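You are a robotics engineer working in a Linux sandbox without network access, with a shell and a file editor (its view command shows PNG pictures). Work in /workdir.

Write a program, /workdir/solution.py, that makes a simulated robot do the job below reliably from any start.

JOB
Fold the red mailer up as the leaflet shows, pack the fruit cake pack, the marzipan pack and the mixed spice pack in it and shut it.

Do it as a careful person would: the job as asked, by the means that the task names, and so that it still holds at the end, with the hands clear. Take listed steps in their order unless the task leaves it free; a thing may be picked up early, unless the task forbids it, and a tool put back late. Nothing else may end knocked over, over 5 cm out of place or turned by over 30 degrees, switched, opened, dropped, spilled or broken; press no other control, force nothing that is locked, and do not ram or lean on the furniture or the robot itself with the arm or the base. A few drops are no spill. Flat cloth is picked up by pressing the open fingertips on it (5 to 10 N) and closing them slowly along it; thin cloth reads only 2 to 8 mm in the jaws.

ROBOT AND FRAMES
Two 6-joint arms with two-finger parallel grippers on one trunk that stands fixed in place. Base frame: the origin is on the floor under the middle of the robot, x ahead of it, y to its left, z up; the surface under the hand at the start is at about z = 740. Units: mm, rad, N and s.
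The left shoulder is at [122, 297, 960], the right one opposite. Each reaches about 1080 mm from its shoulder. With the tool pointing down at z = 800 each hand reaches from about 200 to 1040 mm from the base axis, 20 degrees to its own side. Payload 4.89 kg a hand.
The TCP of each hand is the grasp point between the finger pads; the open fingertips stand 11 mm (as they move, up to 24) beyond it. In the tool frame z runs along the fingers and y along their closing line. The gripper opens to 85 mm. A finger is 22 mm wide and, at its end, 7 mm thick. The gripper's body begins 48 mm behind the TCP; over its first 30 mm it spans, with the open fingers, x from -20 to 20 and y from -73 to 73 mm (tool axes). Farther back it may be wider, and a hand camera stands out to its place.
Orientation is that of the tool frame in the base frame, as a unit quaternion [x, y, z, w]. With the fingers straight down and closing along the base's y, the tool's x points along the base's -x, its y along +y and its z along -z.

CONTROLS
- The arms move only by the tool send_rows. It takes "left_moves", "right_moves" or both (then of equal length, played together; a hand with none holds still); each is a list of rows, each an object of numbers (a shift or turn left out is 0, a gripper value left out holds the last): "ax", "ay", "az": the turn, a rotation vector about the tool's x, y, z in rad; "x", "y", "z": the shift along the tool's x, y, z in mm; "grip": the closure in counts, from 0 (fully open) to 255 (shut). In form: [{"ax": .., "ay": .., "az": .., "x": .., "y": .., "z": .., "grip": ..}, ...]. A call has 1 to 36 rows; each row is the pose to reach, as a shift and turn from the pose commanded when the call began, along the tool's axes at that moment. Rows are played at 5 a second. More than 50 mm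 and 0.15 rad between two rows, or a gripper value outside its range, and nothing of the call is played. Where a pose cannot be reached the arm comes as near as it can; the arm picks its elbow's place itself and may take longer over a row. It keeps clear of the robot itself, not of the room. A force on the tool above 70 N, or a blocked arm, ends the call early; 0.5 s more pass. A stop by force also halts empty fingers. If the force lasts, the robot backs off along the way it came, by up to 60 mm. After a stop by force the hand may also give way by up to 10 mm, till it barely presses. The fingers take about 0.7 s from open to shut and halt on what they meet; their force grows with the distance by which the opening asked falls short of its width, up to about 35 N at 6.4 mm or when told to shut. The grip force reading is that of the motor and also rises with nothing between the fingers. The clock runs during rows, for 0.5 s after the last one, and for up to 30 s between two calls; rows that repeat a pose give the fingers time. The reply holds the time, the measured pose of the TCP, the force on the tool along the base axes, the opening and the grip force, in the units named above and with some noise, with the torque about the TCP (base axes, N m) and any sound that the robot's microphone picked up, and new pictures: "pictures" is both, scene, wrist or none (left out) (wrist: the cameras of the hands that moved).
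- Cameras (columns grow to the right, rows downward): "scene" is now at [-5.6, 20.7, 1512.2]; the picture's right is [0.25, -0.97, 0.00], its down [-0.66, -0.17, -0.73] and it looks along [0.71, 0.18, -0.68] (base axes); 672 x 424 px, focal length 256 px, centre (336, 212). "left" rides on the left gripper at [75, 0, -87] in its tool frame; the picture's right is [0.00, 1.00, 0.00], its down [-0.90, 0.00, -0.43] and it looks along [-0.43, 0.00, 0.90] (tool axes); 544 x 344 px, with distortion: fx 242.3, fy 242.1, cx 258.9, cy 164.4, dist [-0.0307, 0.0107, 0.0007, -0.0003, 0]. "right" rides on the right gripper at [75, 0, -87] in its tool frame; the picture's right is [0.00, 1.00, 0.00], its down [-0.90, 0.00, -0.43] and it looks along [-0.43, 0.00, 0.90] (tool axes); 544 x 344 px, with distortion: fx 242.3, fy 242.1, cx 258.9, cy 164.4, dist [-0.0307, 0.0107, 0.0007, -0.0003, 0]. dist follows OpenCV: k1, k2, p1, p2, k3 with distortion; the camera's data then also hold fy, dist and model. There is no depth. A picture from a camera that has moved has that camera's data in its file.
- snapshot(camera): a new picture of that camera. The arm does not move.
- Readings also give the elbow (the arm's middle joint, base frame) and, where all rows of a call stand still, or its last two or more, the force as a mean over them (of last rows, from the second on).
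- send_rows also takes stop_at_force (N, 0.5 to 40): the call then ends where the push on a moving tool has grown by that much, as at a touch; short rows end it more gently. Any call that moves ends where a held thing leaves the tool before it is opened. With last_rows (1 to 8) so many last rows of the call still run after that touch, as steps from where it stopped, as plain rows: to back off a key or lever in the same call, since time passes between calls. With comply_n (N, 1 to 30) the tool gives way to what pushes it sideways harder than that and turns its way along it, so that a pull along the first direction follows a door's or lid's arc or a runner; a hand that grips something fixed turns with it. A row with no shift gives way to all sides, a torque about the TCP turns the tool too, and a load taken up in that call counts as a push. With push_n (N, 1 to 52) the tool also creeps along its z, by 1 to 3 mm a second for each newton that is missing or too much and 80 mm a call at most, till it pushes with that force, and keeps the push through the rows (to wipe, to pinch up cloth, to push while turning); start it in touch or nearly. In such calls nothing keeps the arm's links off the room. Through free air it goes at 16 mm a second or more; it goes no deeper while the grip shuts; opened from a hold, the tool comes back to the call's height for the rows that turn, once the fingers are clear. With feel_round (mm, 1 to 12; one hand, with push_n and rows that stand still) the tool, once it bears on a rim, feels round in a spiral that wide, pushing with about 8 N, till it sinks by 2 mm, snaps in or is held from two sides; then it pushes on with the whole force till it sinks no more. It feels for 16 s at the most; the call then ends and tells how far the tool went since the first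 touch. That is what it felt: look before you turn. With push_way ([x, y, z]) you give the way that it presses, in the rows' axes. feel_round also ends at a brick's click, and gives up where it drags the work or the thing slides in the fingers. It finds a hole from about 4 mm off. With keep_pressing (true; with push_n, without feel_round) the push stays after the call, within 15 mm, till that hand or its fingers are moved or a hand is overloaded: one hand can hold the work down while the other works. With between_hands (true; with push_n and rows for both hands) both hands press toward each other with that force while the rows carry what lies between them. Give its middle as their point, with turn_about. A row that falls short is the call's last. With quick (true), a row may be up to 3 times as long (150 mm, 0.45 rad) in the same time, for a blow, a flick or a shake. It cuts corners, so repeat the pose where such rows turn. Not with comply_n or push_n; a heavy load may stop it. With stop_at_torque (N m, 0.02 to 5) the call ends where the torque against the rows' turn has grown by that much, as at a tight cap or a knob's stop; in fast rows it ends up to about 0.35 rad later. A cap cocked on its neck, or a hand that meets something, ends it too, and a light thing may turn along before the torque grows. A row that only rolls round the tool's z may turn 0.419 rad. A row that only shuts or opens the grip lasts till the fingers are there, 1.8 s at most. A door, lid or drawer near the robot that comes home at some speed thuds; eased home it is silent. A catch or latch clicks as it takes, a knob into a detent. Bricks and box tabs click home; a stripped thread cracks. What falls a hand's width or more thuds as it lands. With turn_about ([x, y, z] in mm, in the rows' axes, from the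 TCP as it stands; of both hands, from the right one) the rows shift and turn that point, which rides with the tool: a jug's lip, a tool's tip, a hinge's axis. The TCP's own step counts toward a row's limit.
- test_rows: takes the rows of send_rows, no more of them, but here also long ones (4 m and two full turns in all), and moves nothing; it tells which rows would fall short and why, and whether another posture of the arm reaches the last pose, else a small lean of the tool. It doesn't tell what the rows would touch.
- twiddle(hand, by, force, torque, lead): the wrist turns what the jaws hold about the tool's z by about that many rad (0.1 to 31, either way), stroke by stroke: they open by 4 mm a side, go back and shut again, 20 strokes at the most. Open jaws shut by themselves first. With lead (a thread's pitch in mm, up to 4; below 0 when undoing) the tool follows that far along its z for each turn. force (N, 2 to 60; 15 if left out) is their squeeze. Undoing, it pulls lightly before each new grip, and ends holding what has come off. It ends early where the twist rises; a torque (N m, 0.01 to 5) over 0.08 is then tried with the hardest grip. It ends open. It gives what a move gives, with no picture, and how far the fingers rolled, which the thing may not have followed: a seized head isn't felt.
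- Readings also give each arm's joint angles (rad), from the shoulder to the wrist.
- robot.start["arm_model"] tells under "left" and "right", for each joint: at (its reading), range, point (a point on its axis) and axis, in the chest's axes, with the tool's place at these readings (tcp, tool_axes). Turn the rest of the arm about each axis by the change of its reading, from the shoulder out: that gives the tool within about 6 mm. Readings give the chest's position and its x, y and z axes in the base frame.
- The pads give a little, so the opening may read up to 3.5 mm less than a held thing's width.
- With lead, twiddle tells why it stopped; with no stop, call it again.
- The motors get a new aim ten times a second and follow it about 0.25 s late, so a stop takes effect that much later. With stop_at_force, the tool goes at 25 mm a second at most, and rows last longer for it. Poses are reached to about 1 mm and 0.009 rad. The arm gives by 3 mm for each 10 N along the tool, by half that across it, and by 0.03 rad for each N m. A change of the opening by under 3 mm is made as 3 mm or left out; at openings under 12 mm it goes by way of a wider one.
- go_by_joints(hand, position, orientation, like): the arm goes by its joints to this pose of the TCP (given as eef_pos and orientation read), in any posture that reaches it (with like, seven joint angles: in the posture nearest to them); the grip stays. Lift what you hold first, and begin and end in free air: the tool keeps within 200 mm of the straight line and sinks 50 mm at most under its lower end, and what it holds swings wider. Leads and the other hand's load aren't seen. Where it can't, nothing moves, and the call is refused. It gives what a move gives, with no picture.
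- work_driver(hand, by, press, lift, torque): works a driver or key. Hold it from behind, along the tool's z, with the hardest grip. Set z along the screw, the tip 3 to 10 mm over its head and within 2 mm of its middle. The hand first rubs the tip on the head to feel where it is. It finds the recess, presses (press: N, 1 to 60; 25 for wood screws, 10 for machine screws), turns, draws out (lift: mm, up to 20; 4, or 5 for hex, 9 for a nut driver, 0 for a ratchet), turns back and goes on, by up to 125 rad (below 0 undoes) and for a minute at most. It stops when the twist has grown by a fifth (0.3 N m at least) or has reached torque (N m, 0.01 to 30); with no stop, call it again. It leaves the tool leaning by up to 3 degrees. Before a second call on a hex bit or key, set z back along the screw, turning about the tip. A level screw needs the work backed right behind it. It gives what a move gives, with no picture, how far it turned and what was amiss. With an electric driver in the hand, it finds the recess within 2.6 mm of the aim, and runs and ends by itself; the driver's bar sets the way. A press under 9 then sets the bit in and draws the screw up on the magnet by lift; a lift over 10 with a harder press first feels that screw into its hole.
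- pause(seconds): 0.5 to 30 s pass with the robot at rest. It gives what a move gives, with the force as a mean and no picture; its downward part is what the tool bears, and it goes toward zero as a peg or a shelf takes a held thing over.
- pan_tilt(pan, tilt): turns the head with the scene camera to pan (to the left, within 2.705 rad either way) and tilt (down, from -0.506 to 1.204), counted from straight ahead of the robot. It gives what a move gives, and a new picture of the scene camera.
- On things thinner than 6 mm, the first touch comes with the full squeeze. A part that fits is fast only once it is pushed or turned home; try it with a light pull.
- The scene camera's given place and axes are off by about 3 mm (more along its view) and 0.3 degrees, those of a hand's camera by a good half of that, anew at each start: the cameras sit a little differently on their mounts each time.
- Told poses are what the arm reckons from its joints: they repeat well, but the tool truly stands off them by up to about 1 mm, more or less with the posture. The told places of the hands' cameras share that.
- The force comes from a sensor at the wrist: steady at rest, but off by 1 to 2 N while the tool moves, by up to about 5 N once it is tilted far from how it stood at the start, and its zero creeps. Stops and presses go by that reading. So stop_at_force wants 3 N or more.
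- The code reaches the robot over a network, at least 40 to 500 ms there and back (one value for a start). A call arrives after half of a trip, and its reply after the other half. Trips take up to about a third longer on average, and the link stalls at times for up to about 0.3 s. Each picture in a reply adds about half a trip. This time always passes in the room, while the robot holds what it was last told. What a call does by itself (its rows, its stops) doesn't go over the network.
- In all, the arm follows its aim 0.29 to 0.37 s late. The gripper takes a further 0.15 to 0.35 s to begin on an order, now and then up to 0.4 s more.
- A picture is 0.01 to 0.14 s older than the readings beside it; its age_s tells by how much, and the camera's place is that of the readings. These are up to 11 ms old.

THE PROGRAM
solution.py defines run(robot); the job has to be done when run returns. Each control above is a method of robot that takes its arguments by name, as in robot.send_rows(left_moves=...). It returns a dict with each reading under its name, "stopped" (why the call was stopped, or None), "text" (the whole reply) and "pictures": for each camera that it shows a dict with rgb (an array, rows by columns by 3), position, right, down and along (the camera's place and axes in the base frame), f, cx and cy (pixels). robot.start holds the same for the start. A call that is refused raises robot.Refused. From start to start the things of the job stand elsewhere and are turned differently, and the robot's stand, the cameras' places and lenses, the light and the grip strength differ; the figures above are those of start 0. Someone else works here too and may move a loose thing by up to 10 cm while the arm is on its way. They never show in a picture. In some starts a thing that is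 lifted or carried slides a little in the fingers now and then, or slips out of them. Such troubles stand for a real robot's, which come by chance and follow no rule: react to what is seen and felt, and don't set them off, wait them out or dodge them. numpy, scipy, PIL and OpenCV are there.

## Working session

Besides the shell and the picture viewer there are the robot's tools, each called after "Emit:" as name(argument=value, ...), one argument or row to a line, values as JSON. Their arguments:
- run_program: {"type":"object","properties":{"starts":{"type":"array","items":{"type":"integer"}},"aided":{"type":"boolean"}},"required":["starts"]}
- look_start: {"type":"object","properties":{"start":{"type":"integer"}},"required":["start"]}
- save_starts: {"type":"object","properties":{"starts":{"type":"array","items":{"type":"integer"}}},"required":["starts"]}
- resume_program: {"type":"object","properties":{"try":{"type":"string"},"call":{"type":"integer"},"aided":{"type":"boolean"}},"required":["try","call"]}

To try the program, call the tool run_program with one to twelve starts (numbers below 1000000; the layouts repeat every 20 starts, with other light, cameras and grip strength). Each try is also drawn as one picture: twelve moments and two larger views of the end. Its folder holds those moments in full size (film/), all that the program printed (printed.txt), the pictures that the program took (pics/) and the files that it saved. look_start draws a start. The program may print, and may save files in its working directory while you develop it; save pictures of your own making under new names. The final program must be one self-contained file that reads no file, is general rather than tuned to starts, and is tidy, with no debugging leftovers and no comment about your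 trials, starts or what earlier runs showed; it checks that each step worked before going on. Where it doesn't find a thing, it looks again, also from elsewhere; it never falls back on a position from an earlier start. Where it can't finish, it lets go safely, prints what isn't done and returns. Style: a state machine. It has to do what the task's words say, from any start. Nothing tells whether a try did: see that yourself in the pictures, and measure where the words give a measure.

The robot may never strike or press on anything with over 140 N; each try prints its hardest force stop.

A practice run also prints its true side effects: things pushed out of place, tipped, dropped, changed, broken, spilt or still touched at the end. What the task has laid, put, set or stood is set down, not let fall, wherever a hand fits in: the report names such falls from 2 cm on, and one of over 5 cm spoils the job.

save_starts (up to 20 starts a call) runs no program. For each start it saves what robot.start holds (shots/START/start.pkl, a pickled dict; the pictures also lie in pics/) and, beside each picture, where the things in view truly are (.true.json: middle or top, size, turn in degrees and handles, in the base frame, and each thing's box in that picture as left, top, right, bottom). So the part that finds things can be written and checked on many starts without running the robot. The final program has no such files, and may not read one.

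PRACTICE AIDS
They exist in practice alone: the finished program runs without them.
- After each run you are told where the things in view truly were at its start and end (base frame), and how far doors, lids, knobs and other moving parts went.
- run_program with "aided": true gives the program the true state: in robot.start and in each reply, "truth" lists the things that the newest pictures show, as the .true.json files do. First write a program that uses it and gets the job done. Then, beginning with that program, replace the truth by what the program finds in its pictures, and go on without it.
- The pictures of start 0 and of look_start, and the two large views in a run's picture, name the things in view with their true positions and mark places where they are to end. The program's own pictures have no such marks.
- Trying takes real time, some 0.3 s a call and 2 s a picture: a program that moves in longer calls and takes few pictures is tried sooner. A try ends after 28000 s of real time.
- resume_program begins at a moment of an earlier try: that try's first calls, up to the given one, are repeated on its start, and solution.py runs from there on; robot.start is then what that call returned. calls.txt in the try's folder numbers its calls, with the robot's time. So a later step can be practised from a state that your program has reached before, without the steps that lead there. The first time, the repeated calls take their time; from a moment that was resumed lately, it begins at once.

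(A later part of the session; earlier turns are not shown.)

```bash
cd /workdir; cat src/b_model.py src/c_see.py
```

```text
def mirrored(outline):
    return outline + [(-u, v) for u, v in outline[::-1]]


def blank_panels():
    """The flat mailer: for each panel its parent, a point on its crease, the crease's axis and its outline.

    u runs along the front wall to the right, v from the middle of the base towards the lid.
    """
    panels = {
        "base": (None, (0, 0), (1, 0), mirrored([(93.4, -58.9), (93.4, 58.9)])),
        "front wall": ("base", (0, -58.9), (-1, 0), mirrored([(90, -116.2), (90, -58.9)])),
        "back wall": ("base", (0, 58.9), (1, 0), mirrored([(90, 58.9), (90, 117)])),
        "lid": ("back wall", (0, 117), (1, 0), mirrored([(82, 117), (82, 231.6)])),
        "tuck flap": ("lid", (0, 231.6), (1, 0), mirrored([(76, 231.6), (76, 268), (71, 279), (60, 283.5)])),
    }
    right_half = {
        "front ear": ("front wall", [(90, -62), (143.5, -62), (143.5, -98.5), (119, -112), (90, -114.2)]),
        "back ear": ("back wall", [(90, 62), (143.5, 62), (143.5, 99), (119, 112.5), (90, 115)]),
        "outer wall": ("base", [(93.4, -60), (151.5, -60), (151.5, 60), (93.4, 60)]),
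        "wall top": ("outer wall", [(151.5, -56), (158.2, -56), (158.2, 56), (151.5, 56)]),
        "inner wall": ("wall top", [(158.2, -55.7), (212.7, -53), (212.7, 53), (158.2, 55.7)]),
        "lid wing": ("lid", [(82, 120), (94, 124), (108, 136), (120, 152), (129.5, 168), (129.5, 208), (82, 225)]),
    }
    for side, sign in (("right ", 1), ("left ", -1)):
        for name, (parent, outline) in right_half.items():
            panels[side + name] = (side + parent if parent in right_half else parent,
                                   (sign * outline[0][0], 0), (0, -sign), [(sign * u, v) for u, v in outline])
    return panels


PANELS = blank_panels()
CARD = 3.0
HALF_LENGTH, HALF_WIDTH, WALL_HEIGHT = 93.4, 58.9, 58.1


class Mailer:
    """The mailer's place on the table and how far each crease is folded, in degrees."""

    def __init__(self, centre, yaw, folds=None):
        self.centre, self.yaw = np.array(centre, float), yaw
        self.folds = dict.fromkeys(PANELS, 0.0) | (folds or {})
        self.axes = turn(UP, yaw)
        self.frames = {"base": (self.axes, self.centre + UP * CARD / 2)}

    def placed(self, centre, yaw):
        return Mailer(centre, yaw, self.folds)

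    def folded(self, folds):
        return Mailer(self.centre, self.yaw, self.folds | folds)

    def at(self, u, v, height=0.0):
        return self.centre + self.axes @ vec(u, v, height)

    def way(self, u, v):
        return self.axes @ unit([u, v, 0.0])

    def frame(self, name):
        """Rotation and shift that take a panel from the flat blank to its place."""
        if name not in self.frames:
            parent, point, axis, _ = PANELS[name]
            rotation, shift = self.frame(parent)
            point, fold = vec(*point, 0.0), turn([*axis, 0.0], self.folds[name])
            self.frames[name] = rotation @ fold, shift + rotation @ (point - fold @ point)
        return self.frames[name]

    def point(self, name, u, v):
        rotation, shift = self.frame(name)
        return shift + rotation @ vec(u, v, 0.0)

    def sheets(self):
        """Each panel's corners and its half thickness as a vector."""
        frames = [self.frame(name) for name in PANELS]
        return [(np.array(panel[3]) @ rotation[:, :2].T + shift, rotation[:, 2] * CARD / 2)
                for panel, (rotation, shift) in zip(PANELS.values(), frames)]

    def corners(self):
        return [corners for corners, _ in self.sheets()]

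    def local(self, point):
        return (self.axes.T @ (point - self.centre))[:2]

    def touching(self, name, u, v, axes, gap=0.0):
        """Pose in which the shut fingertips touch the outside of a panel at that point of the blank."""
        outside = -self.frame(name)[0][:, 2]
        reach = FACE * abs(axes[:, 0] @ outside) + BACK * abs(axes[:, 1] @ outside)
        return Pose(self.point(name, u, v) + outside * (CARD / 2 + reach + gap), axes)


CAKE, MARZIPAN, SPICE = "fruit cake pack", "marzipan pack", "mixed spice pack"
PACK_SIZES = {CAKE: (96.0, 44.0, 30.0), MARZIPAN: (72.0, 34.0, 18.0), SPICE: (56.0, 36.0, 20.0)}


class Pack:
    """A pack, with the middle of its underside and the bearing of its length."""

    def __init__(self, name, foot, yaw):
        self.name, self.foot, self.yaw = name, np.array(foot, float), yaw
        self.size = PACK_SIZES[name]
        self.radius = np.hypot(*self.size[:2]) / 2

    def sheets(self):
        """The corners of its top and its sides."""
        signs = np.array([(u, v, w) for w in (0, 1) for u, v in ((1, 1), (1, -1), (-1, -1), (-1, 1))])
        corners = self.foot + (signs * self.size * vec(0.5, 0.5, 1.0)) @ turn(UP, self.yaw).T
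        sides = [[i, (i + 1) % 4, (i + 1) % 4 + 4, i + 4] for i in range(4)]
        return [(corners[face], np.zeros(3)) for face in [[4, 5, 6, 7], *sides]]


CELL = 5.0
PLAN_ORIGIN = vec(100.0, -700.0)
PLAN = PLAN_ORIGIN + CELL * np.stack(np.meshgrid(np.arange(290), np.arange(390), indexing="ij"), axis=-1)


def ramp(values, low, high):
    return np.clip((values - low) / (high - low), 0.0, 1.0).astype(np.float32)


def sample(image, pixels):
    return cv2.remap(image, pixels.astype(np.float32), None, cv2.INTER_LINEAR)


def disc(radius):
    return cv2.getStructuringElement(cv2.MORPH_ELLIPSE, (2 * radius + 1, 2 * radius + 1))


def paint(canvas, polygons):
    for polygon in polygons:
        cv2.fillConvexPoly(canvas, np.round(polygon * 16).astype(np.int32), 1, cv2.LINE_8, 4)
    return canvas


def footprint(polygons):
    """The cells of the plan that lie under these polygons."""
    return paint(np.zeros(PLAN.shape[:2], np.uint8), [((p[:, :2] - PLAN_ORIGIN) / CELL)[:, ::-1] for p in polygons])


def room(cells):
    """For each cell of the plan, how far it is to the nearest one that is not among these."""
    return np.minimum(cv2.distanceTransform(cells.astype(np.uint8), cv2.DIST_L2, 5), 1000) * CELL


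def distance_to(point):
    return np.linalg.norm(PLAN - point[:2], axis=-1)


def lookup(plan, points):
    index = np.round((np.asarray(points)[..., :2] - PLAN_ORIGIN) / CELL).astype(int)
    index = np.clip(index, 0, np.array(plan.shape) - 1)
    return plan[index[..., 0], index[..., 1]]


def blobs(cells, least, most=np.inf):
    """The connected patches of the plan with an area in that range, largest first."""
    count, labels, stats, _ = cv2.connectedComponentsWithStats(cells.astype(np.uint8), connectivity=4)
    areas = stats[:, cv2.CC_STAT_AREA] * CELL ** 2
    return [labels == i for i in sorted(range(1, count), key=lambda i: -areas[i]) if least <= areas[i] <= most]


class View:
    """A picture with its camera, sorted by colour. Colours are judged against the wood of the table."""

    def __init__(self, picture):
        self.position = np.array(picture["position"], float)
        self.axes = np.array([picture[name] for name in ("right", "down", "along")], float)
        self.focal = vec(picture["f"], picture.get("fy") or picture["f"])
        self.middle = vec(picture["cx"], picture["cy"])
        self.radial = list(picture.get("dist", (0.0, 0.0)))[:2]
        image = cv2.GaussianBlur(np.asarray(picture["rgb"], np.float32), (0, 0), 0.6) + 4
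        self.shape, light = image.shape[:2], image.max(axis=2)
        green, blue = np.log(image[..., 1] / image[..., 0]), np.log(image[..., 2] / image[..., 1])
        wood = (abs(green + 0.37) < 0.23) & (abs(blue + 0.66) < 0.33) & (light > 70)
        green -= np.median(green[wood]) if wood.sum() > 500 else -0.29
        blue -= np.median(blue[wood]) if wood.sum() > 500 else -0.43
        red = ramp(green, -0.22, -0.58)
        greenish, cool = ramp(green - 0.6 * blue, 0.06, 0.2), ramp(green + blue, 0.25, 0.45)
        spice, marzipan = greenish * cool, greenish * (1 - cool) * (1 - red)
        dark = light < 0.33 * np.percentile(light, 70)
        robot = (dark & (red < 0.5) & (spice < 0.5)) | (green + blue > 1.05)
        robot = cv2.dilate(cv2.morphologyEx(robot.astype(np.uint8), cv2.MORPH_OPEN, disc(2)), disc(2))
        pale = ramp(green + blue, 0.1, 0.32) * (1 - spice) * (1 - robot)
        fruit = ramp(green, -0.1, -0.25) * ramp(green - blue, -0.75, -0.55) * ~dark
        self.layers = {
            "robot": robot.astype(np.float32), "red": red, "pale": pale,
            "wood": ((abs(green) < 0.2) & (abs(blue + 0.03) < 0.2) & (robot == 0)).astype(np.float32),
            CAKE: np.maximum(pale, cv2.morphologyEx(fruit, cv2.MORPH_OPEN, disc(2))), MARZIPAN: marzipan, SPICE: spice}
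        for name in PACK_SIZES:
            solid = cv2.morphologyEx(self.layers[name], cv2.MORPH_OPEN, disc(1))
            self.layers[name] = cv2.morphologyEx(solid, cv2.MORPH_CLOSE, disc(3))

    def project(self, points):
        local = (points - self.position) @ self.axes.T
        flat = local[..., :2] / np.maximum(local[..., 2:], 20.0)
        square = np.minimum((flat ** 2).sum(axis=-1, keepdims=True), 2.0)
        return self.middle + self.focal * flat * (1 + self.radial[0] * square + self.radial[1] * square ** 2)

    def hiding(self, cells):
        """The same view, in which all but the wood counts as hidden where it is seen against these cells of the plan."""
        rows, columns = np.indices(self.shape)
        flat = (np.dstack([columns, rows]) - self.middle) / self.focal
        square = (flat ** 2).sum(axis=-1, keepdims=True)
        rays = np.dstack([flat / (1 + self.radial[0] * square + self.radial[1] * square ** 2), rows * 0 + 1]) @ self.axes
        ground = self.position + rays * (TABLE - self.position[2]) / np.minimum(rays[..., 2:], -0.01)
        hidden = lookup(cells, ground) * (1 - self.layers["wood"])
        view = copy.copy(self)
        view.layers = {name: layer * (1 - hidden) for name, layer in self.layers.items()}
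        view.layers["robot"] += hidden
        return view

    def plan(self, layer, height):
        """A layer of the picture, laid out on the plan as if all of it were at that height."""
        points = np.dstack([PLAN, np.full(PLAN.shape[:2], height)])
        return sample(self.layers[layer], self.project(points)) > 0.5

    def faces(self, sheets):
        """The corners in the picture of those sides of the sheets that are turned to the camera."""
        lifts = np.array([normal * np.sign(normal @ (self.position - corners[0])) for corners, normal in sheets])
        sizes = [len(corners) for corners, _ in sheets]
        return self.project(np.vstack([corners for corners, _ in sheets]) + np.repeat(lifts, sizes, axis=0))


class Outline:
    """Fits a thing made of flat sheets to the outline that its colour makes in some views.

    `sheets` gives, for a vector of values, each sheet's corners and its half thickness as a vector.
    """

    def __init__(self, views, layer, sheets, values, spread):
        self.views, self.layer, self.sheets = views, layer, sheets
        self.expected, self.values, self.spread = np.array(values, float), np.array(values, float), np.array(spread, float)
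        self.gains = [view.layers[layer] - (1 - view.layers[layer]) * (1 - view.layers["robot"]) for view in views]
        parts = [corners for corners, _ in sheets(self.values)]
        self.breaks = np.cumsum([len(corners) for corners in parts])[:-1]
        marks = []
        for index, (corners, start) in enumerate(zip(parts, [0, *self.breaks])):
            for i, k in zip(range(len(corners)), np.roll(range(len(corners)), -1)):
                count = max(1, int(np.linalg.norm(corners[k] - corners[i]) / 6))
                marks += [(index, start + i, start + k, (n + 0.5) / count) for n in range(count)]
        *ends, self.share = np.array(marks).T
        self.owner, self.first, self.second = np.array(ends, int)
        self.support = 0.0

    def _cover(self, view, pixels):
        return paint(np.zeros(view.shape, np.uint8), np.split(np.clip(pixels, -2000, 2000), self.breaks))

    def overlap(self, values):
        """The area, in mm squared, that shows the thing's colour where the thing would be, less that which does not."""
        sheets = self.sheets(values)
        total = 0.0
        for view, gain in zip(self.views, self.gains):
            cover = self._cover(view, view.faces(sheets))
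            scale = min(2.5, np.linalg.norm(sheets[0][0][0] - view.position) / view.focal[0])
            total += cv2.mean(gain, cover)[0] * cv2.countNonZero(cover) * scale ** 2
        return total - 40 * np.sum(((values - self.expected) / self.spread) ** 2)

    def contrast(self):
        """How much more of the thing's colour there is inside the outline than round it, from 0 to 1."""
        sheets, shown, seen = self.sheets(self.values), np.zeros(2), np.zeros(2)
        for view in self.views:
            cover = self._cover(view, view.faces(sheets))
            for index, part in enumerate((cover, cv2.dilate(cover, disc(9)) - cv2.dilate(cover, disc(2)))):
                colours = view.layers[self.layer][(part > 0) & (view.layers["robot"] == 0)]
                shown[index], seen[index] = shown[index] + colours.sum(), seen[index] + len(colours)
        return -np.diff(shown / np.maximum(seen, 60))[0]

    def choose(self, index, options):
        trials = np.tile(self.values, (len(options) + 1, 1))
        trials[1:, index] = options
        self.values = max(trials, key=self.overlap)

    def climb(self, steps):
        """Changes one value at a time, by these steps, for as long as the overlap grows."""
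        best = self.overlap(self.values)
        for _ in range(12):
            before = best
            for step in np.vstack([np.diag(steps), -np.diag(steps)]):
                score = self.overlap(self.values + step) if step.any() else best
                if score > best:
                    best, self.values = score, self.values + step
            if best == before:
                break

    def _marks(self, pixels):
        return pixels[self.first] + (pixels[self.second] - pixels[self.first]) * self.share[:, None]

    def _edges(self, view, pixels, reach):
        """For the marks on the outline: which have an edge of the colour near them, its direction and its distance."""
        marks, along = self._marks(pixels), pixels[self.second] - pixels[self.first]
        normals = along[:, ::-1] * (1, -1) / (np.linalg.norm(along, axis=1, keepdims=True) + 1e-9)
        middles = np.array([part.mean(axis=0) for part in np.split(pixels, self.breaks)])
        normals *= np.sign(((marks - middles[self.owner]) * normals).sum(axis=1, keepdims=True))
        beyond = marks[:, None] + normals[:, None] * vec(2.0, 4.0)[:, None]
        outer = ((sample(self._cover(view, pixels).astype(np.float32), beyond).max(axis=1) < 0.5)
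                 & np.all((marks > 4) & (marks < np.array(view.shape[::-1]) - 5), axis=1))
        offsets = np.arange(-reach - 2, reach + 2.1, 0.5)
        line = marks[:, None] + normals[:, None] * offsets[:, None]
        colour, robot = (sample(view.layers[name], line) for name in (self.layer, "robot"))
        within, inside, outside, clear = colour[:, :-7], colour[:, 3:-4], colour[:, 4:-3], colour[:, 7:]
        edge = (within > 0.5) & (inside >= 0.5) & (outside < 0.5) & (clear < 0.5) & (robot[:, 7:] < 0.3)
        places = np.where(edge, offsets[3:-4] + 0.5 * (inside - 0.5) / np.maximum(inside - outside, 1e-6), np.inf)
        distance = places[np.arange(len(marks)), np.abs(places).argmin(axis=1)]
        found = outer & np.isfinite(distance)
        return found, normals[found], distance[found], np.sum(outer & (robot.max(axis=1) < 0.3) | found)

    def refine(self, reaches=(10, 8, 6, 4, 3, 3)):
        """Draws the outline onto the edges.

        Each picture may shift a little, as its camera's place is not exact, and the colour may spread or shrink in it.
        """
        count = len(self.values)
        shifts = np.zeros((len(self.views), 3))
        for reach in reaches:
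            versions = [self.sheets(self.values + step) for step in np.vstack([np.zeros(count), 0.2 * np.eye(count)])]
            doubt = np.r_[self.spread, np.tile((0.4, 0.4, 0.7), len(shifts))]
            matrix = np.diag(doubt ** -2.0)
            pull = np.r_[self.expected - self.values, -shifts.ravel()] / doubt ** 2
            close = wanted = 0
            for index, view in enumerate(self.views):
                pixels = [view.faces(sheets) + shifts[index, :2] for sheets in versions]
                found, normals, distance, visible = self._edges(view, pixels[0], reach)
                distance -= shifts[index, 2]
                slopes = np.zeros((len(distance), len(doubt)))
                for k, moved in enumerate(pixels[1:]):
                    slopes[:, k] = (self._marks(moved - pixels[0])[found] * normals).sum(axis=1) / 0.2
                slopes[:, count + 3 * index:count + 3 * index + 3] = np.c_[normals, np.ones(len(normals))]
                weights = 1 / (1 + (3 * distance / reach) ** 2)
                matrix += slopes.T @ (slopes * weights[:, None])
                pull += slopes.T @ (weights * distance)
                close, wanted = close + np.sum(np.abs(distance) < 2), wanted + visible
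            change = np.linalg.solve(matrix, pull)
            self.values, shifts = self.values + change[:count], shifts + change[count:].reshape(-1, 3)
            self.support = close / max(wanted, 0.1 * len(self.share))


def fit_mailer(views, guess, creases=(), doubtful=(), anywhere=False):
    """The mailer as the views show it, and the share of its outline that they bear out.

    The `creases` are measured near the guess, the `doubtful` ones over their whole range.
    """
    names = [*doubtful, *(name for name in creases if name not in doubtful)]

    def mailer(values):
        return guess.placed((*values[:2], guess.centre[2]), values[2]).folded(dict(zip(names, values[3:])))

    spread = [60, 60, 40] + [30 if name in doubtful else 10 for name in names]
    outline = Outline(views, "red", lambda values: mailer(values).sheets(),
                      [*guess.centre[:2], guess.yaw, *(guess.folds[name] for name in names)], spread)
    for size in (32, 12) if anywhere else (12,):
        outline.climb([size, size, size / 2.5] + [0] * len(names))
    for index, name in list(enumerate(doubtful, 3)) * 2:
        outline.choose(index, np.arange(-50, 95, 10) if name == "lid" else np.arange(-10, 115, 10))
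    outline.climb([5, 5, 2] + [6] * len(names))
    outline.refine()
    return mailer(outline.values), outline.support


def find_blank(views):
    """The flat mailer, wherever it lies, and the share of its outline that the views bear out."""
    patches = [patch for view in views for patch in blobs(view.plan("red", TABLE), 30000)]
    if not patches:
        return None, 0.0
    patch = max(patches, key=np.sum)
    middle = vec(*PLAN[patch].mean(axis=0), TABLE)
    trials = [Mailer(middle - 55 * heading(yaw + 90), yaw) for yaw in range(-180, 180, 6)]
    best = max(trials, key=lambda box: np.sum(footprint(box.corners()) & patch))
    return fit_mailer(views, best, anywhere=True)


def find_pack(views, name, area, height=TABLE, likely=None):
    """The pack of that name, if the views show it standing on that part of the plan at that height."""
    length, width, tall = PACK_SIZES[name]
    leads = [PLAN[patch].mean(axis=0) for view in views
             for patch in blobs(view.plan(name, height + tall / 2) & area, 0.4 * length * width, 3.2 * length * width)[:3]]
    best, best_score = None, 0.0
    for lead in leads if likely is None else [*leads, likely[:2]]:
        outline = Outline(views, name, lambda values: Pack(name, (*values[:2], height), values[2]).sheets(),
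                          [*lead, 0.0], [30, 30, 1000])
        outline.choose(2, np.arange(-90, 90, 15))
        outline.climb([4, 4, 6])
        outline.refine((6, 5, 4, 4))
        score = min(outline.support - 0.4, outline.contrast() - 0.35)
        if score > best_score:
            best, best_score = Pack(name, (*outline.values[:2], height), outline.values[2]), score
    return best


class Table:
    """The table top on the plan: how far each cell is from its edge, and from what stands on it besides the job."""

    def __init__(self, views):
        bare = np.any([view.plan("wood", TABLE) for view in views], axis=0)
        bare = cv2.morphologyEx(bare.astype(np.uint8), cv2.MORPH_OPEN, disc(3))
        patches = blobs(bare, 30000)
        if not patches:
            raise Trouble("the table is not in sight")
        hull = cv2.convexHull(PLAN[np.any(patches, axis=0)].astype(np.float32))[:, 0]
        self.inside = room(footprint([hull]))
        middle, (first, second), angle = cv2.minAreaRect(hull)
        self.back = heading(angle + 90 * (second < first))[:2]
        self.back *= np.sign(self.back @ middle)
        self.depth = (hull @ self.back).max()
        pale = np.any([view.plan("pale", TABLE) for view in views], axis=0) & (bare == 0) & (self.inside > 30)
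        standing = blobs(cv2.morphologyEx(pale.astype(np.uint8), cv2.MORPH_CLOSE, disc(2)), 16000)
        shapes = [cv2.convexHull(PLAN[patch].astype(np.float32))[:, 0] for patch in standing]
        self.clear = room(footprint(shapes) == 0)
```

```bash
cd /workdir; cat src/d_cell.py src/e_fold.py
```

```text
FRONT_FACING = -79.0    # the mailer's yaw at which both arms get at it alike
LID_TO_RIGHT = 165.0    # its yaw while the back wall is folded


def own_side(hand):
    return heading(FRONT_FACING) * side_of(hand)


def leaning(way, tilt):
    """Tool axes that lean out that way, with the camera on the upper side."""
    return tool(-way, way, tilt)


def arc(length, out, angle):
    return length * (out * np.cos(np.radians(angle)) + UP * np.sin(np.radians(angle)))


class Workplace:
    """What is known of the table and the things on it, and the looks that keep it up to date."""

    def __init__(self, robot):
        self.rig = Rig(robot)
        self.table = self.box = self.spot = self.held = None
        self.packs, self.packed = {}, []
        self.trail = []      # the poses through which the held pack has been carried
        self.springy = []    # creases that have been bent and are not locked
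        self.expected = {}   # creases that are being worked, with the angles at which they should come to rest

    def suits(self, hand, pose, bend=0.3):
        """Tells whether the arm reaches this pose, and keeps off the leaflet and the wall behind the table in it."""
        arm, table = self.rig.arm[hand], self.table
        if lookup(table.clear, pose.wrist) < 110 or not arm.reaches(pose, bend):
            return False
        return (arm.forward(arm.solve(pose))[2][:, :2] @ table.back).max() < table.depth - 140

    def lookout(self, hand, distance=200.0):
        """Pose from which the hand's camera has the whole mailer in view."""
        home = level(self.rig.arm[hand].foot - self.box.centre)
        for tilt in (60, 45, 30):
            for share in np.linspace(0.0, 1.0, 7):
                out = unit(own_side(hand) * (1 - share) + home * share)
                pose = Pose(self.box.centre + out * distance * tilt / 60 + UP * (140 + distance - tilt),
                            leaning(out, tilt), OPEN)
                if self.suits(hand, pose, 0.5):
                    return pose
        return self.resting(hand)

    def resting(self, hand):
        return Pose(self.rig.arm[hand].foot + vec(430, 60 * side_of(hand), TABLE + 260), tool(vec(-1, 0, 0)))

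    def make_way(self, hand):
        if np.linalg.norm(self.rig.aim[hand].tip - self.resting(hand).tip) > 20:
            self.rig.reach(hand, *self.rig.route(hand, self.resting(hand), 230))

    def views(self, reply=None):
        return [View(picture) for picture in (reply or self.rig.reply)["pictures"].values()]

    def look(self, poses, height=200.0, pictures="both"):
        """Takes each of these hands to its pose, and gives the views from there."""
        rig = self.rig
        rig.play({hand: rig.route(hand, pose, height) for hand, pose in poses.items()}, dwell=2, pictures=pictures)
        for hand in poses:
            rig.trim(hand)
        return self.views()

    def measure(self, views, anywhere=False):
        """Fits the mailer to the views. Tells whether they bear the fit out."""
        box, support = fit_mailer(views, self.box.folded(self.expected), self.springy, list(self.expected), anywhere)
        if support < 0.7:
            return False
        self.box, self.springy, self.expected = box, list(dict.fromkeys([*self.springy, *self.expected])), {}
        return True

    def observe(self, hands=HANDS):
        """Measures the mailer's place and creases anew, from farther back if need be."""
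        for distance in (200.0, 290.0):
            views = self.look({hand: self.lookout(hand, distance) for hand in hands})
            if self.measure(views) or self.measure(views, anywhere=True):
                return views
        raise Setback("the mailer is not made out")

    def spot_pack(self, name, views, near=None):
        """Looks for a pack on the table, near a point if one is given. Tells whether it is found."""
        area = (self.table.inside > 0) & (self.table.clear > 25)
        if name == CAKE:    # the floor and the leaflet are as pale as it is
            views = [view.hiding((self.table.inside < 30) | (self.table.clear < 15)) for view in views]
        pack = find_pack(views, name, area if near is None else area & (distance_to(near) < 170), likely=near)
        if pack is not None:
            self.packs[name] = pack
        return pack is not None

    def search(self, name):
        """Looks over the table for a pack, from one place after another."""
        self.packs.pop(name, None)
        for hand, x, y in (("left", 700, 600), ("right", 620, -120), ("left", 760, 250), ("left", 560, 100),
                           ("left", 860, 500), ("right", 800, -200)):
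            home = level(self.rig.arm[hand].foot - vec(x, y, 0))
            pose = Pose((x, y, TABLE + 280), tool(home, home, 10), OPEN)
            if self.suits(hand, pose):
                self.make_way(other(hand))
                if self.spot_pack(name, self.look({hand: pose}, 280)):
                    return
        raise Trouble(f"the {name} is nowhere to be seen")


# Angle of the back wall, and how far from its crease the finger bears.
BACK_PATH = ((26, 180), (48, 172), (62, 150), (74, 105), (86, 60), (98, 46), (112, 46), (126, 46), (140, 46), (153, 46))
# Angle of an ear, how far its wall gives, and the tilt and swing of the tool.
EAR_PATH = ((0, 0, 45, 0), (25, 5, 45, 0), (50, 8, 45, 0), (75, 8, 42, 5), (100, 4, 38, 10), (120, -3, 34, 15),
            (140, -7, 30, 20), (158, -9, 28, 22))
# Distances of the inner and the outer pad from the middle of the mailer, and their height.
ROLL_PATH = ((180, 240, 86), (135, 195, 97), (100, 160, 106), (86, 146, 110), (65, 125, 97), (59, 119, 75),
             (57.5, 115, 61.5), (59, 110, 52), (61, 103, 41), (66, 98, 30), (72, 97, 23), (78, 96, 17))


class Folder(Workplace):
    """The moves that fold the mailer into a tray."""

    def holding(self, hand, box, u, v, tilt):
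        """Pose for pressing on the base, leaning to the hand's own side."""
        for swing in (0, 15, 30, 45):
            out = turn(UP, -swing * side_of(hand)) @ own_side(hand)
            pose = Pose(box.at(u, v, CARD + FACE * np.sin(np.radians(tilt))), leaning(out, tilt), SHUT)
            if self.suits(hand, pose, 0.5):
                return pose
        return None

    def bear_down(self, hand, pose, force, way=-UP):
        """Presses on from just above the pose and keeps pressing."""
        self.rig.push(hand, way, force, keep_pressing=True, dwell=1)
        if abs(self.rig.measured(hand).tip[2] - pose.tip[2]) > 9:
            raise Setback(f"the {hand} hand did not come down on the mailer")

    def hold(self, hand, pose, force):
        if pose is None:
            raise Setback(f"the {hand} hand cannot reach the mailer")
        rig = self.rig
        rig.reach(hand, *rig.route(hand, pose.backed(130).moved(UP * 20), 0), pose.moved(UP * 20), pose.moved(UP * 4))
        self.bear_down(hand, pose, force)

    def hold_base(self, hand):
        self.hold(hand, self.holding(hand, self.box, side_of(hand) * 22, -3, 35), 25)

    def let_go(self, hand):
        self.rig.reach(hand, self.rig.aim[hand].moved(UP * 35), step=20)
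        self.rig.reach(hand, self.rig.aim[hand].backed(130))

    def prise(self, hand, hinge, out, length, axes, force):
        """Lifts a flat flap by the friction on its edge until its crease takes a set, and comes down before the edge."""
        rig = self.rig
        start = Pose(hinge + out * (length + FACE + 6), axes, SHUT)
        rig.reach(hand, *rig.route(hand, start.moved(UP * 15), 120), start.moved(UP * 3))
        if lookup(self.table.inside, start.tip) > 25:
            rig.push(hand, -UP, 5, dwell=3)
            start = rig.aim[hand].moved(UP * 0.6)
        rig.move(hand, start)
        rig.push(hand, -out, force, dwell=8)
        for low, high in ((0, 12), (12, 32), (32, 54)):
            now = rig.aim[hand].moved(-arc(length, out, low))
            rig.push(hand, -arc(1.0, out, low * 1.4), force,
                     *[now.moved(arc(length, out, angle)) for angle in np.linspace(low, high, 7)[1:]])
        rig.reach(hand, Pose((*start.tip[:2], rig.aim[hand].tip[2]), axes).moved(out * 8), start.moved(UP * 12 + out * 8))

    def front_wall_plan(self, box):
        """The hand that folds the front wall, its axes, and the other hand's pose. None if they cannot reach."""
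        out = box.way(0, -1)
        for hand in HANDS:
            sign = 1.0 if box.way(1, 0) @ own_side(hand) > 0 else -1.0
            holder = out @ own_side(hand) > -0.3 and self.holding(other(hand), box, -22 * sign, 30, 45)
            if not holder or level(holder.axes[:, 2]) @ out < -0.26:
                continue
            for camera in (out, -out):
                places = ((-22 * sign, -140, 0), (35 * sign, -140, 0), (35 * sign, -28, 45))
                if all(self.suits(hand, Pose(box.at(*place), tool(camera))) for place in places) and self.pinches([box]):
                    return hand, tool(camera), holder
        return None

    def fold_front_wall(self, hand, axes):
        rig, box, out = self.rig, self.box, self.box.way(0, -1)
        side = box.way(1, 0) @ own_side(hand)
        hinge = box.at(40 * side, -HALF_WIDTH)
        line = [(66, 3), (54, 3), (47, 14), (38, 24), (20, 34), (0, 38)]
        path = [Pose(hinge + out * (ahead + FACE) + UP * height, axes, SHUT) for ahead, height in line]
        bend = [box.folded({"front wall": angle}).point("front wall", 40 * side, -HALF_WIDTH - 44)
                for angle in (105, 122, 140, 158)]
        path += [Pose(point + out * (FACE + 1) + UP, axes) for point in bend]
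        if box.folds["front wall"] < 16:
            self.prise(hand, box.at(-22 * np.sign(side), -HALF_WIDTH), out, 57.3, axes, 16)
        else:
            rig.reach(hand, *rig.route(hand, path[0].moved(UP * 10), 120))
        rig.move(hand, *path, step=15)
        rig.wait(4.0)
        rig.reach(hand, *path[-2:-7:-1], path[-6].moved(out * 15 + UP * 60))

    def drag(self, shift):
        """Draws the flat mailer along by pressing on it. It follows the finger about half way."""
        rig, home = self.rig, level(self.rig.arm["left"].foot - self.box.centre)
        pose = Pose(self.box.at(0, 45, CARD + FACE * np.sin(np.radians(25))) - shift / 2, tool(home, home, 25), SHUT)
        self.hold("left", pose, 14)
        rig.push("left", -UP, 14, rig.aim["left"].moved(2 * shift), step=12)
        self.let_go("left")

    def pinches(self, stages):
        """Poses in which the left hand takes the mailer by its front wall through these places, if it can."""
        arm = self.rig.arm["left"]

        def pinch(stage, sign, tilt=0.0, lift=0.0):
            pose = Pose(stage.at(0, -HALF_WIDTH, 18), tool(stage.way(sign, 0)))
            return pose.turned(stage.at(0, -HALF_WIDTH), stage.way(1, 0), tilt).moved(UP * lift)

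        for sign in (1, -1):
            path = [pinch(stages[0], sign), pinch(stages[0], sign, 0, 1), *(pinch(stage, sign, 24, 9) for stage in stages),
                    pinch(stages[-1], sign, 8, 3), pinch(stages[-1], sign)]
            if all(arm.reaches(pose) for pose in path) and np.abs(np.diff([arm.solve(p)[-1] for p in path])).max() < 2:
                return path
        return None

    def take_front_wall(self, pose):
        rig, box = self.rig, self.box
        above = pose.moved(box.way(0, -1) * 32 * np.cos(np.radians(box.folds["front wall"]))).gripping(counts(56))
        rig.reach("left", *rig.route("left", above.moved(UP * 70), 240), above.moved(UP * 52))
        if not rig.move("left", above.moved(UP * 20), pose, stop_at_force=8):
            raise Setback("the fingers did not get over the front wall")
        rig.move("left", pose.gripping(SHUT), dwell=4, loose=True)
        if not 0.8 < rig.width("left") < 7:
            raise Setback("the front wall is not in the fingers")

    def leave_front_wall(self):
        now = self.rig.aim["left"].gripping(counts(50))
        away = now.moved(self.box.way(0, -1) * 6)
        self.rig.reach("left", now, away, away, away.moved(UP * 80), loose=True)

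    def carry(self, stages):
        """Carries the mailer by its front wall through as many of these places as the wrist allows."""
        for count in range(len(stages), 1, -1):
            path = self.pinches(stages[:count])
            if path:
                break
        else:
            raise Trouble("the left hand cannot carry the mailer")
        self.take_front_wall(path[0])
        try:
            self.rig.move("left", *path[1:], step=25, swing=0.11)
        finally:    # if it slips out, it lies where the hand is
            now = self.rig.measured("left")
            turning = bearing(now.axes[:, 0]) - bearing(path[0].axes[:, 0])
            centre = now.tip * (1, 1, 0) + turn(UP, turning) @ (self.box.centre - path[0].tip * (1, 1, 0))
            self.box = self.box.placed(centre, self.box.yaw + turning)
        self.leave_front_wall()

    def crease_back_wall(self):
        """The right hand pins the back wall while the left one lifts the base against it."""
        rig, box = self.rig, self.box
        out, across = box.way(0, 1), box.way(1, 0)
        front, back = (box.at(0, v, CARD / 2) for v in (-HALF_WIDTH, HALF_WIDTH))
        self.take_front_wall(Pose(box.at(0, -HALF_WIDTH, 18), tool(across)))
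        self.hold("right", Pose(box.at(0, 104, CARD + FACE * np.sin(np.radians(50))), tool(out, out, 50), SHUT), 30)
        start = rig.aim["left"]
        path = [start.turned(front, across, angle * 0.65).turned(back, across, -angle) for angle in range(0, 85, 7)]
        rig.move("left", *path, step=20)
        rig.wait(4.0)
        rig.move("left", *path[-2:6:-1], step=25)
        self.let_go("right")
        rig.reach("right", rig.aim["right"].moved(out * 110))
        rig.move("left", *path[6::-1], step=25)
        self.leave_front_wall()

    def fold_back_wall(self):
        """Presses the back wall over from behind, beginning at the lid."""
        rig, box, out = self.rig, self.box, self.box.way(0, 1)
        axes = tool(out, out, 50)
        path = [box.folded({"back wall": angle, "lid": 0.0}).touching("back wall", 0, HALF_WIDTH + radius, axes)
                for angle, radius in BACK_PATH]
        rig.reach("right", *rig.route("right", Pose(box.at(0, 300, 70), axes, SHUT), 200))
        self.hold("left", self.holding("left", box, 0, -3, 31), 35)
        rig.move("right", *path, step=12)
        rig.wait(4.0)
        rig.reach("right", *path[-2:-6:-1], path[-5].moved(out * 45), path[-5].moved(out * 150 + UP * 40), step=25)
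        self.let_go("left")

    def fold_ear(self, hand, end):
        """Folds an ear well past square, so that it springs back to square."""
        rig, box, side = self.rig, self.box, side_of(hand)
        ear, wall, sign = f"{hand} {end} ear", f"{end} wall", 1.0 if end == "back" else -1.0
        out, path = box.way(side, 0), []
        for angle, give, tilt, swing in EAR_PATH:
            axes = leaning(turn(UP, -swing * side * (end == "back")) @ out, tilt)
            bent = box.folded({ear: angle, wall: box.folds[wall] + give})
            path.append(bent.touching(ear, side * 131, sign * (HALF_WIDTH + 22), axes))
        outside = path[0].moved(box.way(0, sign) * 34 - out * 6).gripping(SHUT)
        rig.reach(hand, outside.moved(out * 60 + UP * 70), outside.moved(out * 25), outside)
        rig.move(hand, *path, step=15)
        rig.wait(4.0)
        rig.reach(hand, *path[-2:2:-1], path[3].moved(out * 50 + UP * 20), step=25)

    def raise_side(self, hand):
        """Stands an outer wall up against the ears."""
        rig, box, side = self.rig, self.box, side_of(hand)
        out, hinge = box.way(side, 0), box.at(side * HALF_LENGTH, 0)
        axes = leaning(out, 45)
        path = [Pose(hinge + out * ahead + UP * 9.5, axes, SHUT) for ahead in (140, 89)]
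        path += [Pose(hinge + UP * CARD / 2 + arc(82, out, angle) - axes[:, 0] * FACE, axes) for angle in range(24, 106, 9)]
        if box.point(f"{hand} inner wall", side * 212.7, 0)[2] < TABLE + 13:
            self.prise(hand, hinge + out * WALL_HEIGHT, out, 61.2, tool(-out), 11)
        rig.reach(hand, path[0])
        rig.move(hand, *path[1:], step=9)
        rig.wait(2.0)
        rig.reach(hand, *path[-2:-6:-1], path[-5].moved(out * 35), path[-5].moved(out * 70 + UP * 60), step=25)

    def square_walls(self, hand):
        """Bears on both ears of one side and draws them together, which stands the front and back walls up."""
        rig, box, side = self.rig, self.box, side_of(hand)
        pose = Pose(box.at(side * 88, 0, 66 - draw_back(80)), tool(box.way(-side, 0)), counts(80))
        rig.reach(hand, *rig.route(hand, pose.moved(UP * 25), 200))
        rig.reach(hand, pose.moved(UP * 4), pose, dwell=2, loose=True)
        rig.push(hand, -UP, 10, dwell=2, loose=True)
        rig.push(hand, -UP, 18, rig.aim[hand].gripping(counts(66)), dwell=2, keep_pressing=True, loose=True)

    def straddle(self, hand, inner, outer, height):
        """Pose, leaning to the front, with the pads that far from the middle and their low corners that high."""
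        box, opening = self.box, outer - inner
        axes = tool(box.way(0, -1), box.way(0, -1), 40)
        corner = box.at(side_of(hand) * (inner + outer) / 2, 20, height)
        return Pose(corner - FACE * axes[:, 0] + axes[:, 2] * draw_back(opening), axes, counts(opening))

    def roll_side(self, hand, squared):
        """Rolls an inner wall over the ears and presses it down until its tabs click. Tells whether they did.

        The hand then keeps hold of the wall. If the other hand has `squared` the walls, it eases off for the press,
        because the wall's top does not get past a back wall that leans in.
        """
        rig, clicks = self.rig, self.rig.clicks
        path = [self.straddle(hand, *stage) for stage in ROLL_PATH]
        rig.reach(hand, *rig.route(hand, path[0], 170))
        rig.move(hand, *path[1:4], step=12, loose=True)
        rig.move(hand, *path[4:], step=5, loose=True)
        for height, ease in ((12, 13), (8, 4), (14, -9), (8, 5), (11, -13), (8, 11)):
            pinch = self.straddle(hand, 86.5, 93.5, height)
            rig.move(hand, pinch.gripping(SHUT), dwell=7, loose=True)
            rig.move(hand, pinch.gripping(counts(16)), dwell=2, loose=True)
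            if squared:
                rig.move(other(hand), rig.aim[other(hand)].moved(UP * ease), step=3, dwell=4, loose=True)
            rig.move(hand, pinch, dwell=4, loose=True)
            rig.push(hand, -UP, 52, dwell=6, loose=True)
            if rig.clicks == clicks:
                rig.move(hand, rig.aim[hand].moved(-UP * 6), step=2, dwell=6, loose=True)
            if rig.clicks > clicks:
                rig.push(hand, -UP, 15, rig.aim[hand].gripping(SHUT), keep_pressing=True, dwell=3, loose=True)
                return True
            rig.reach(hand, rig.aim[hand].moved(UP * 40).gripping(counts(26)), step=12, dwell=2, loose=True)
        return False

    def release(self, hand, opening):
        rig = self.rig
        rig.move(hand, rig.aim[hand].moved(UP * 2).gripping(counts(opening)), dwell=3, loose=True)
        rig.reach(hand, rig.measured(hand).backed(30).moved(UP * 70), loose=True)
```

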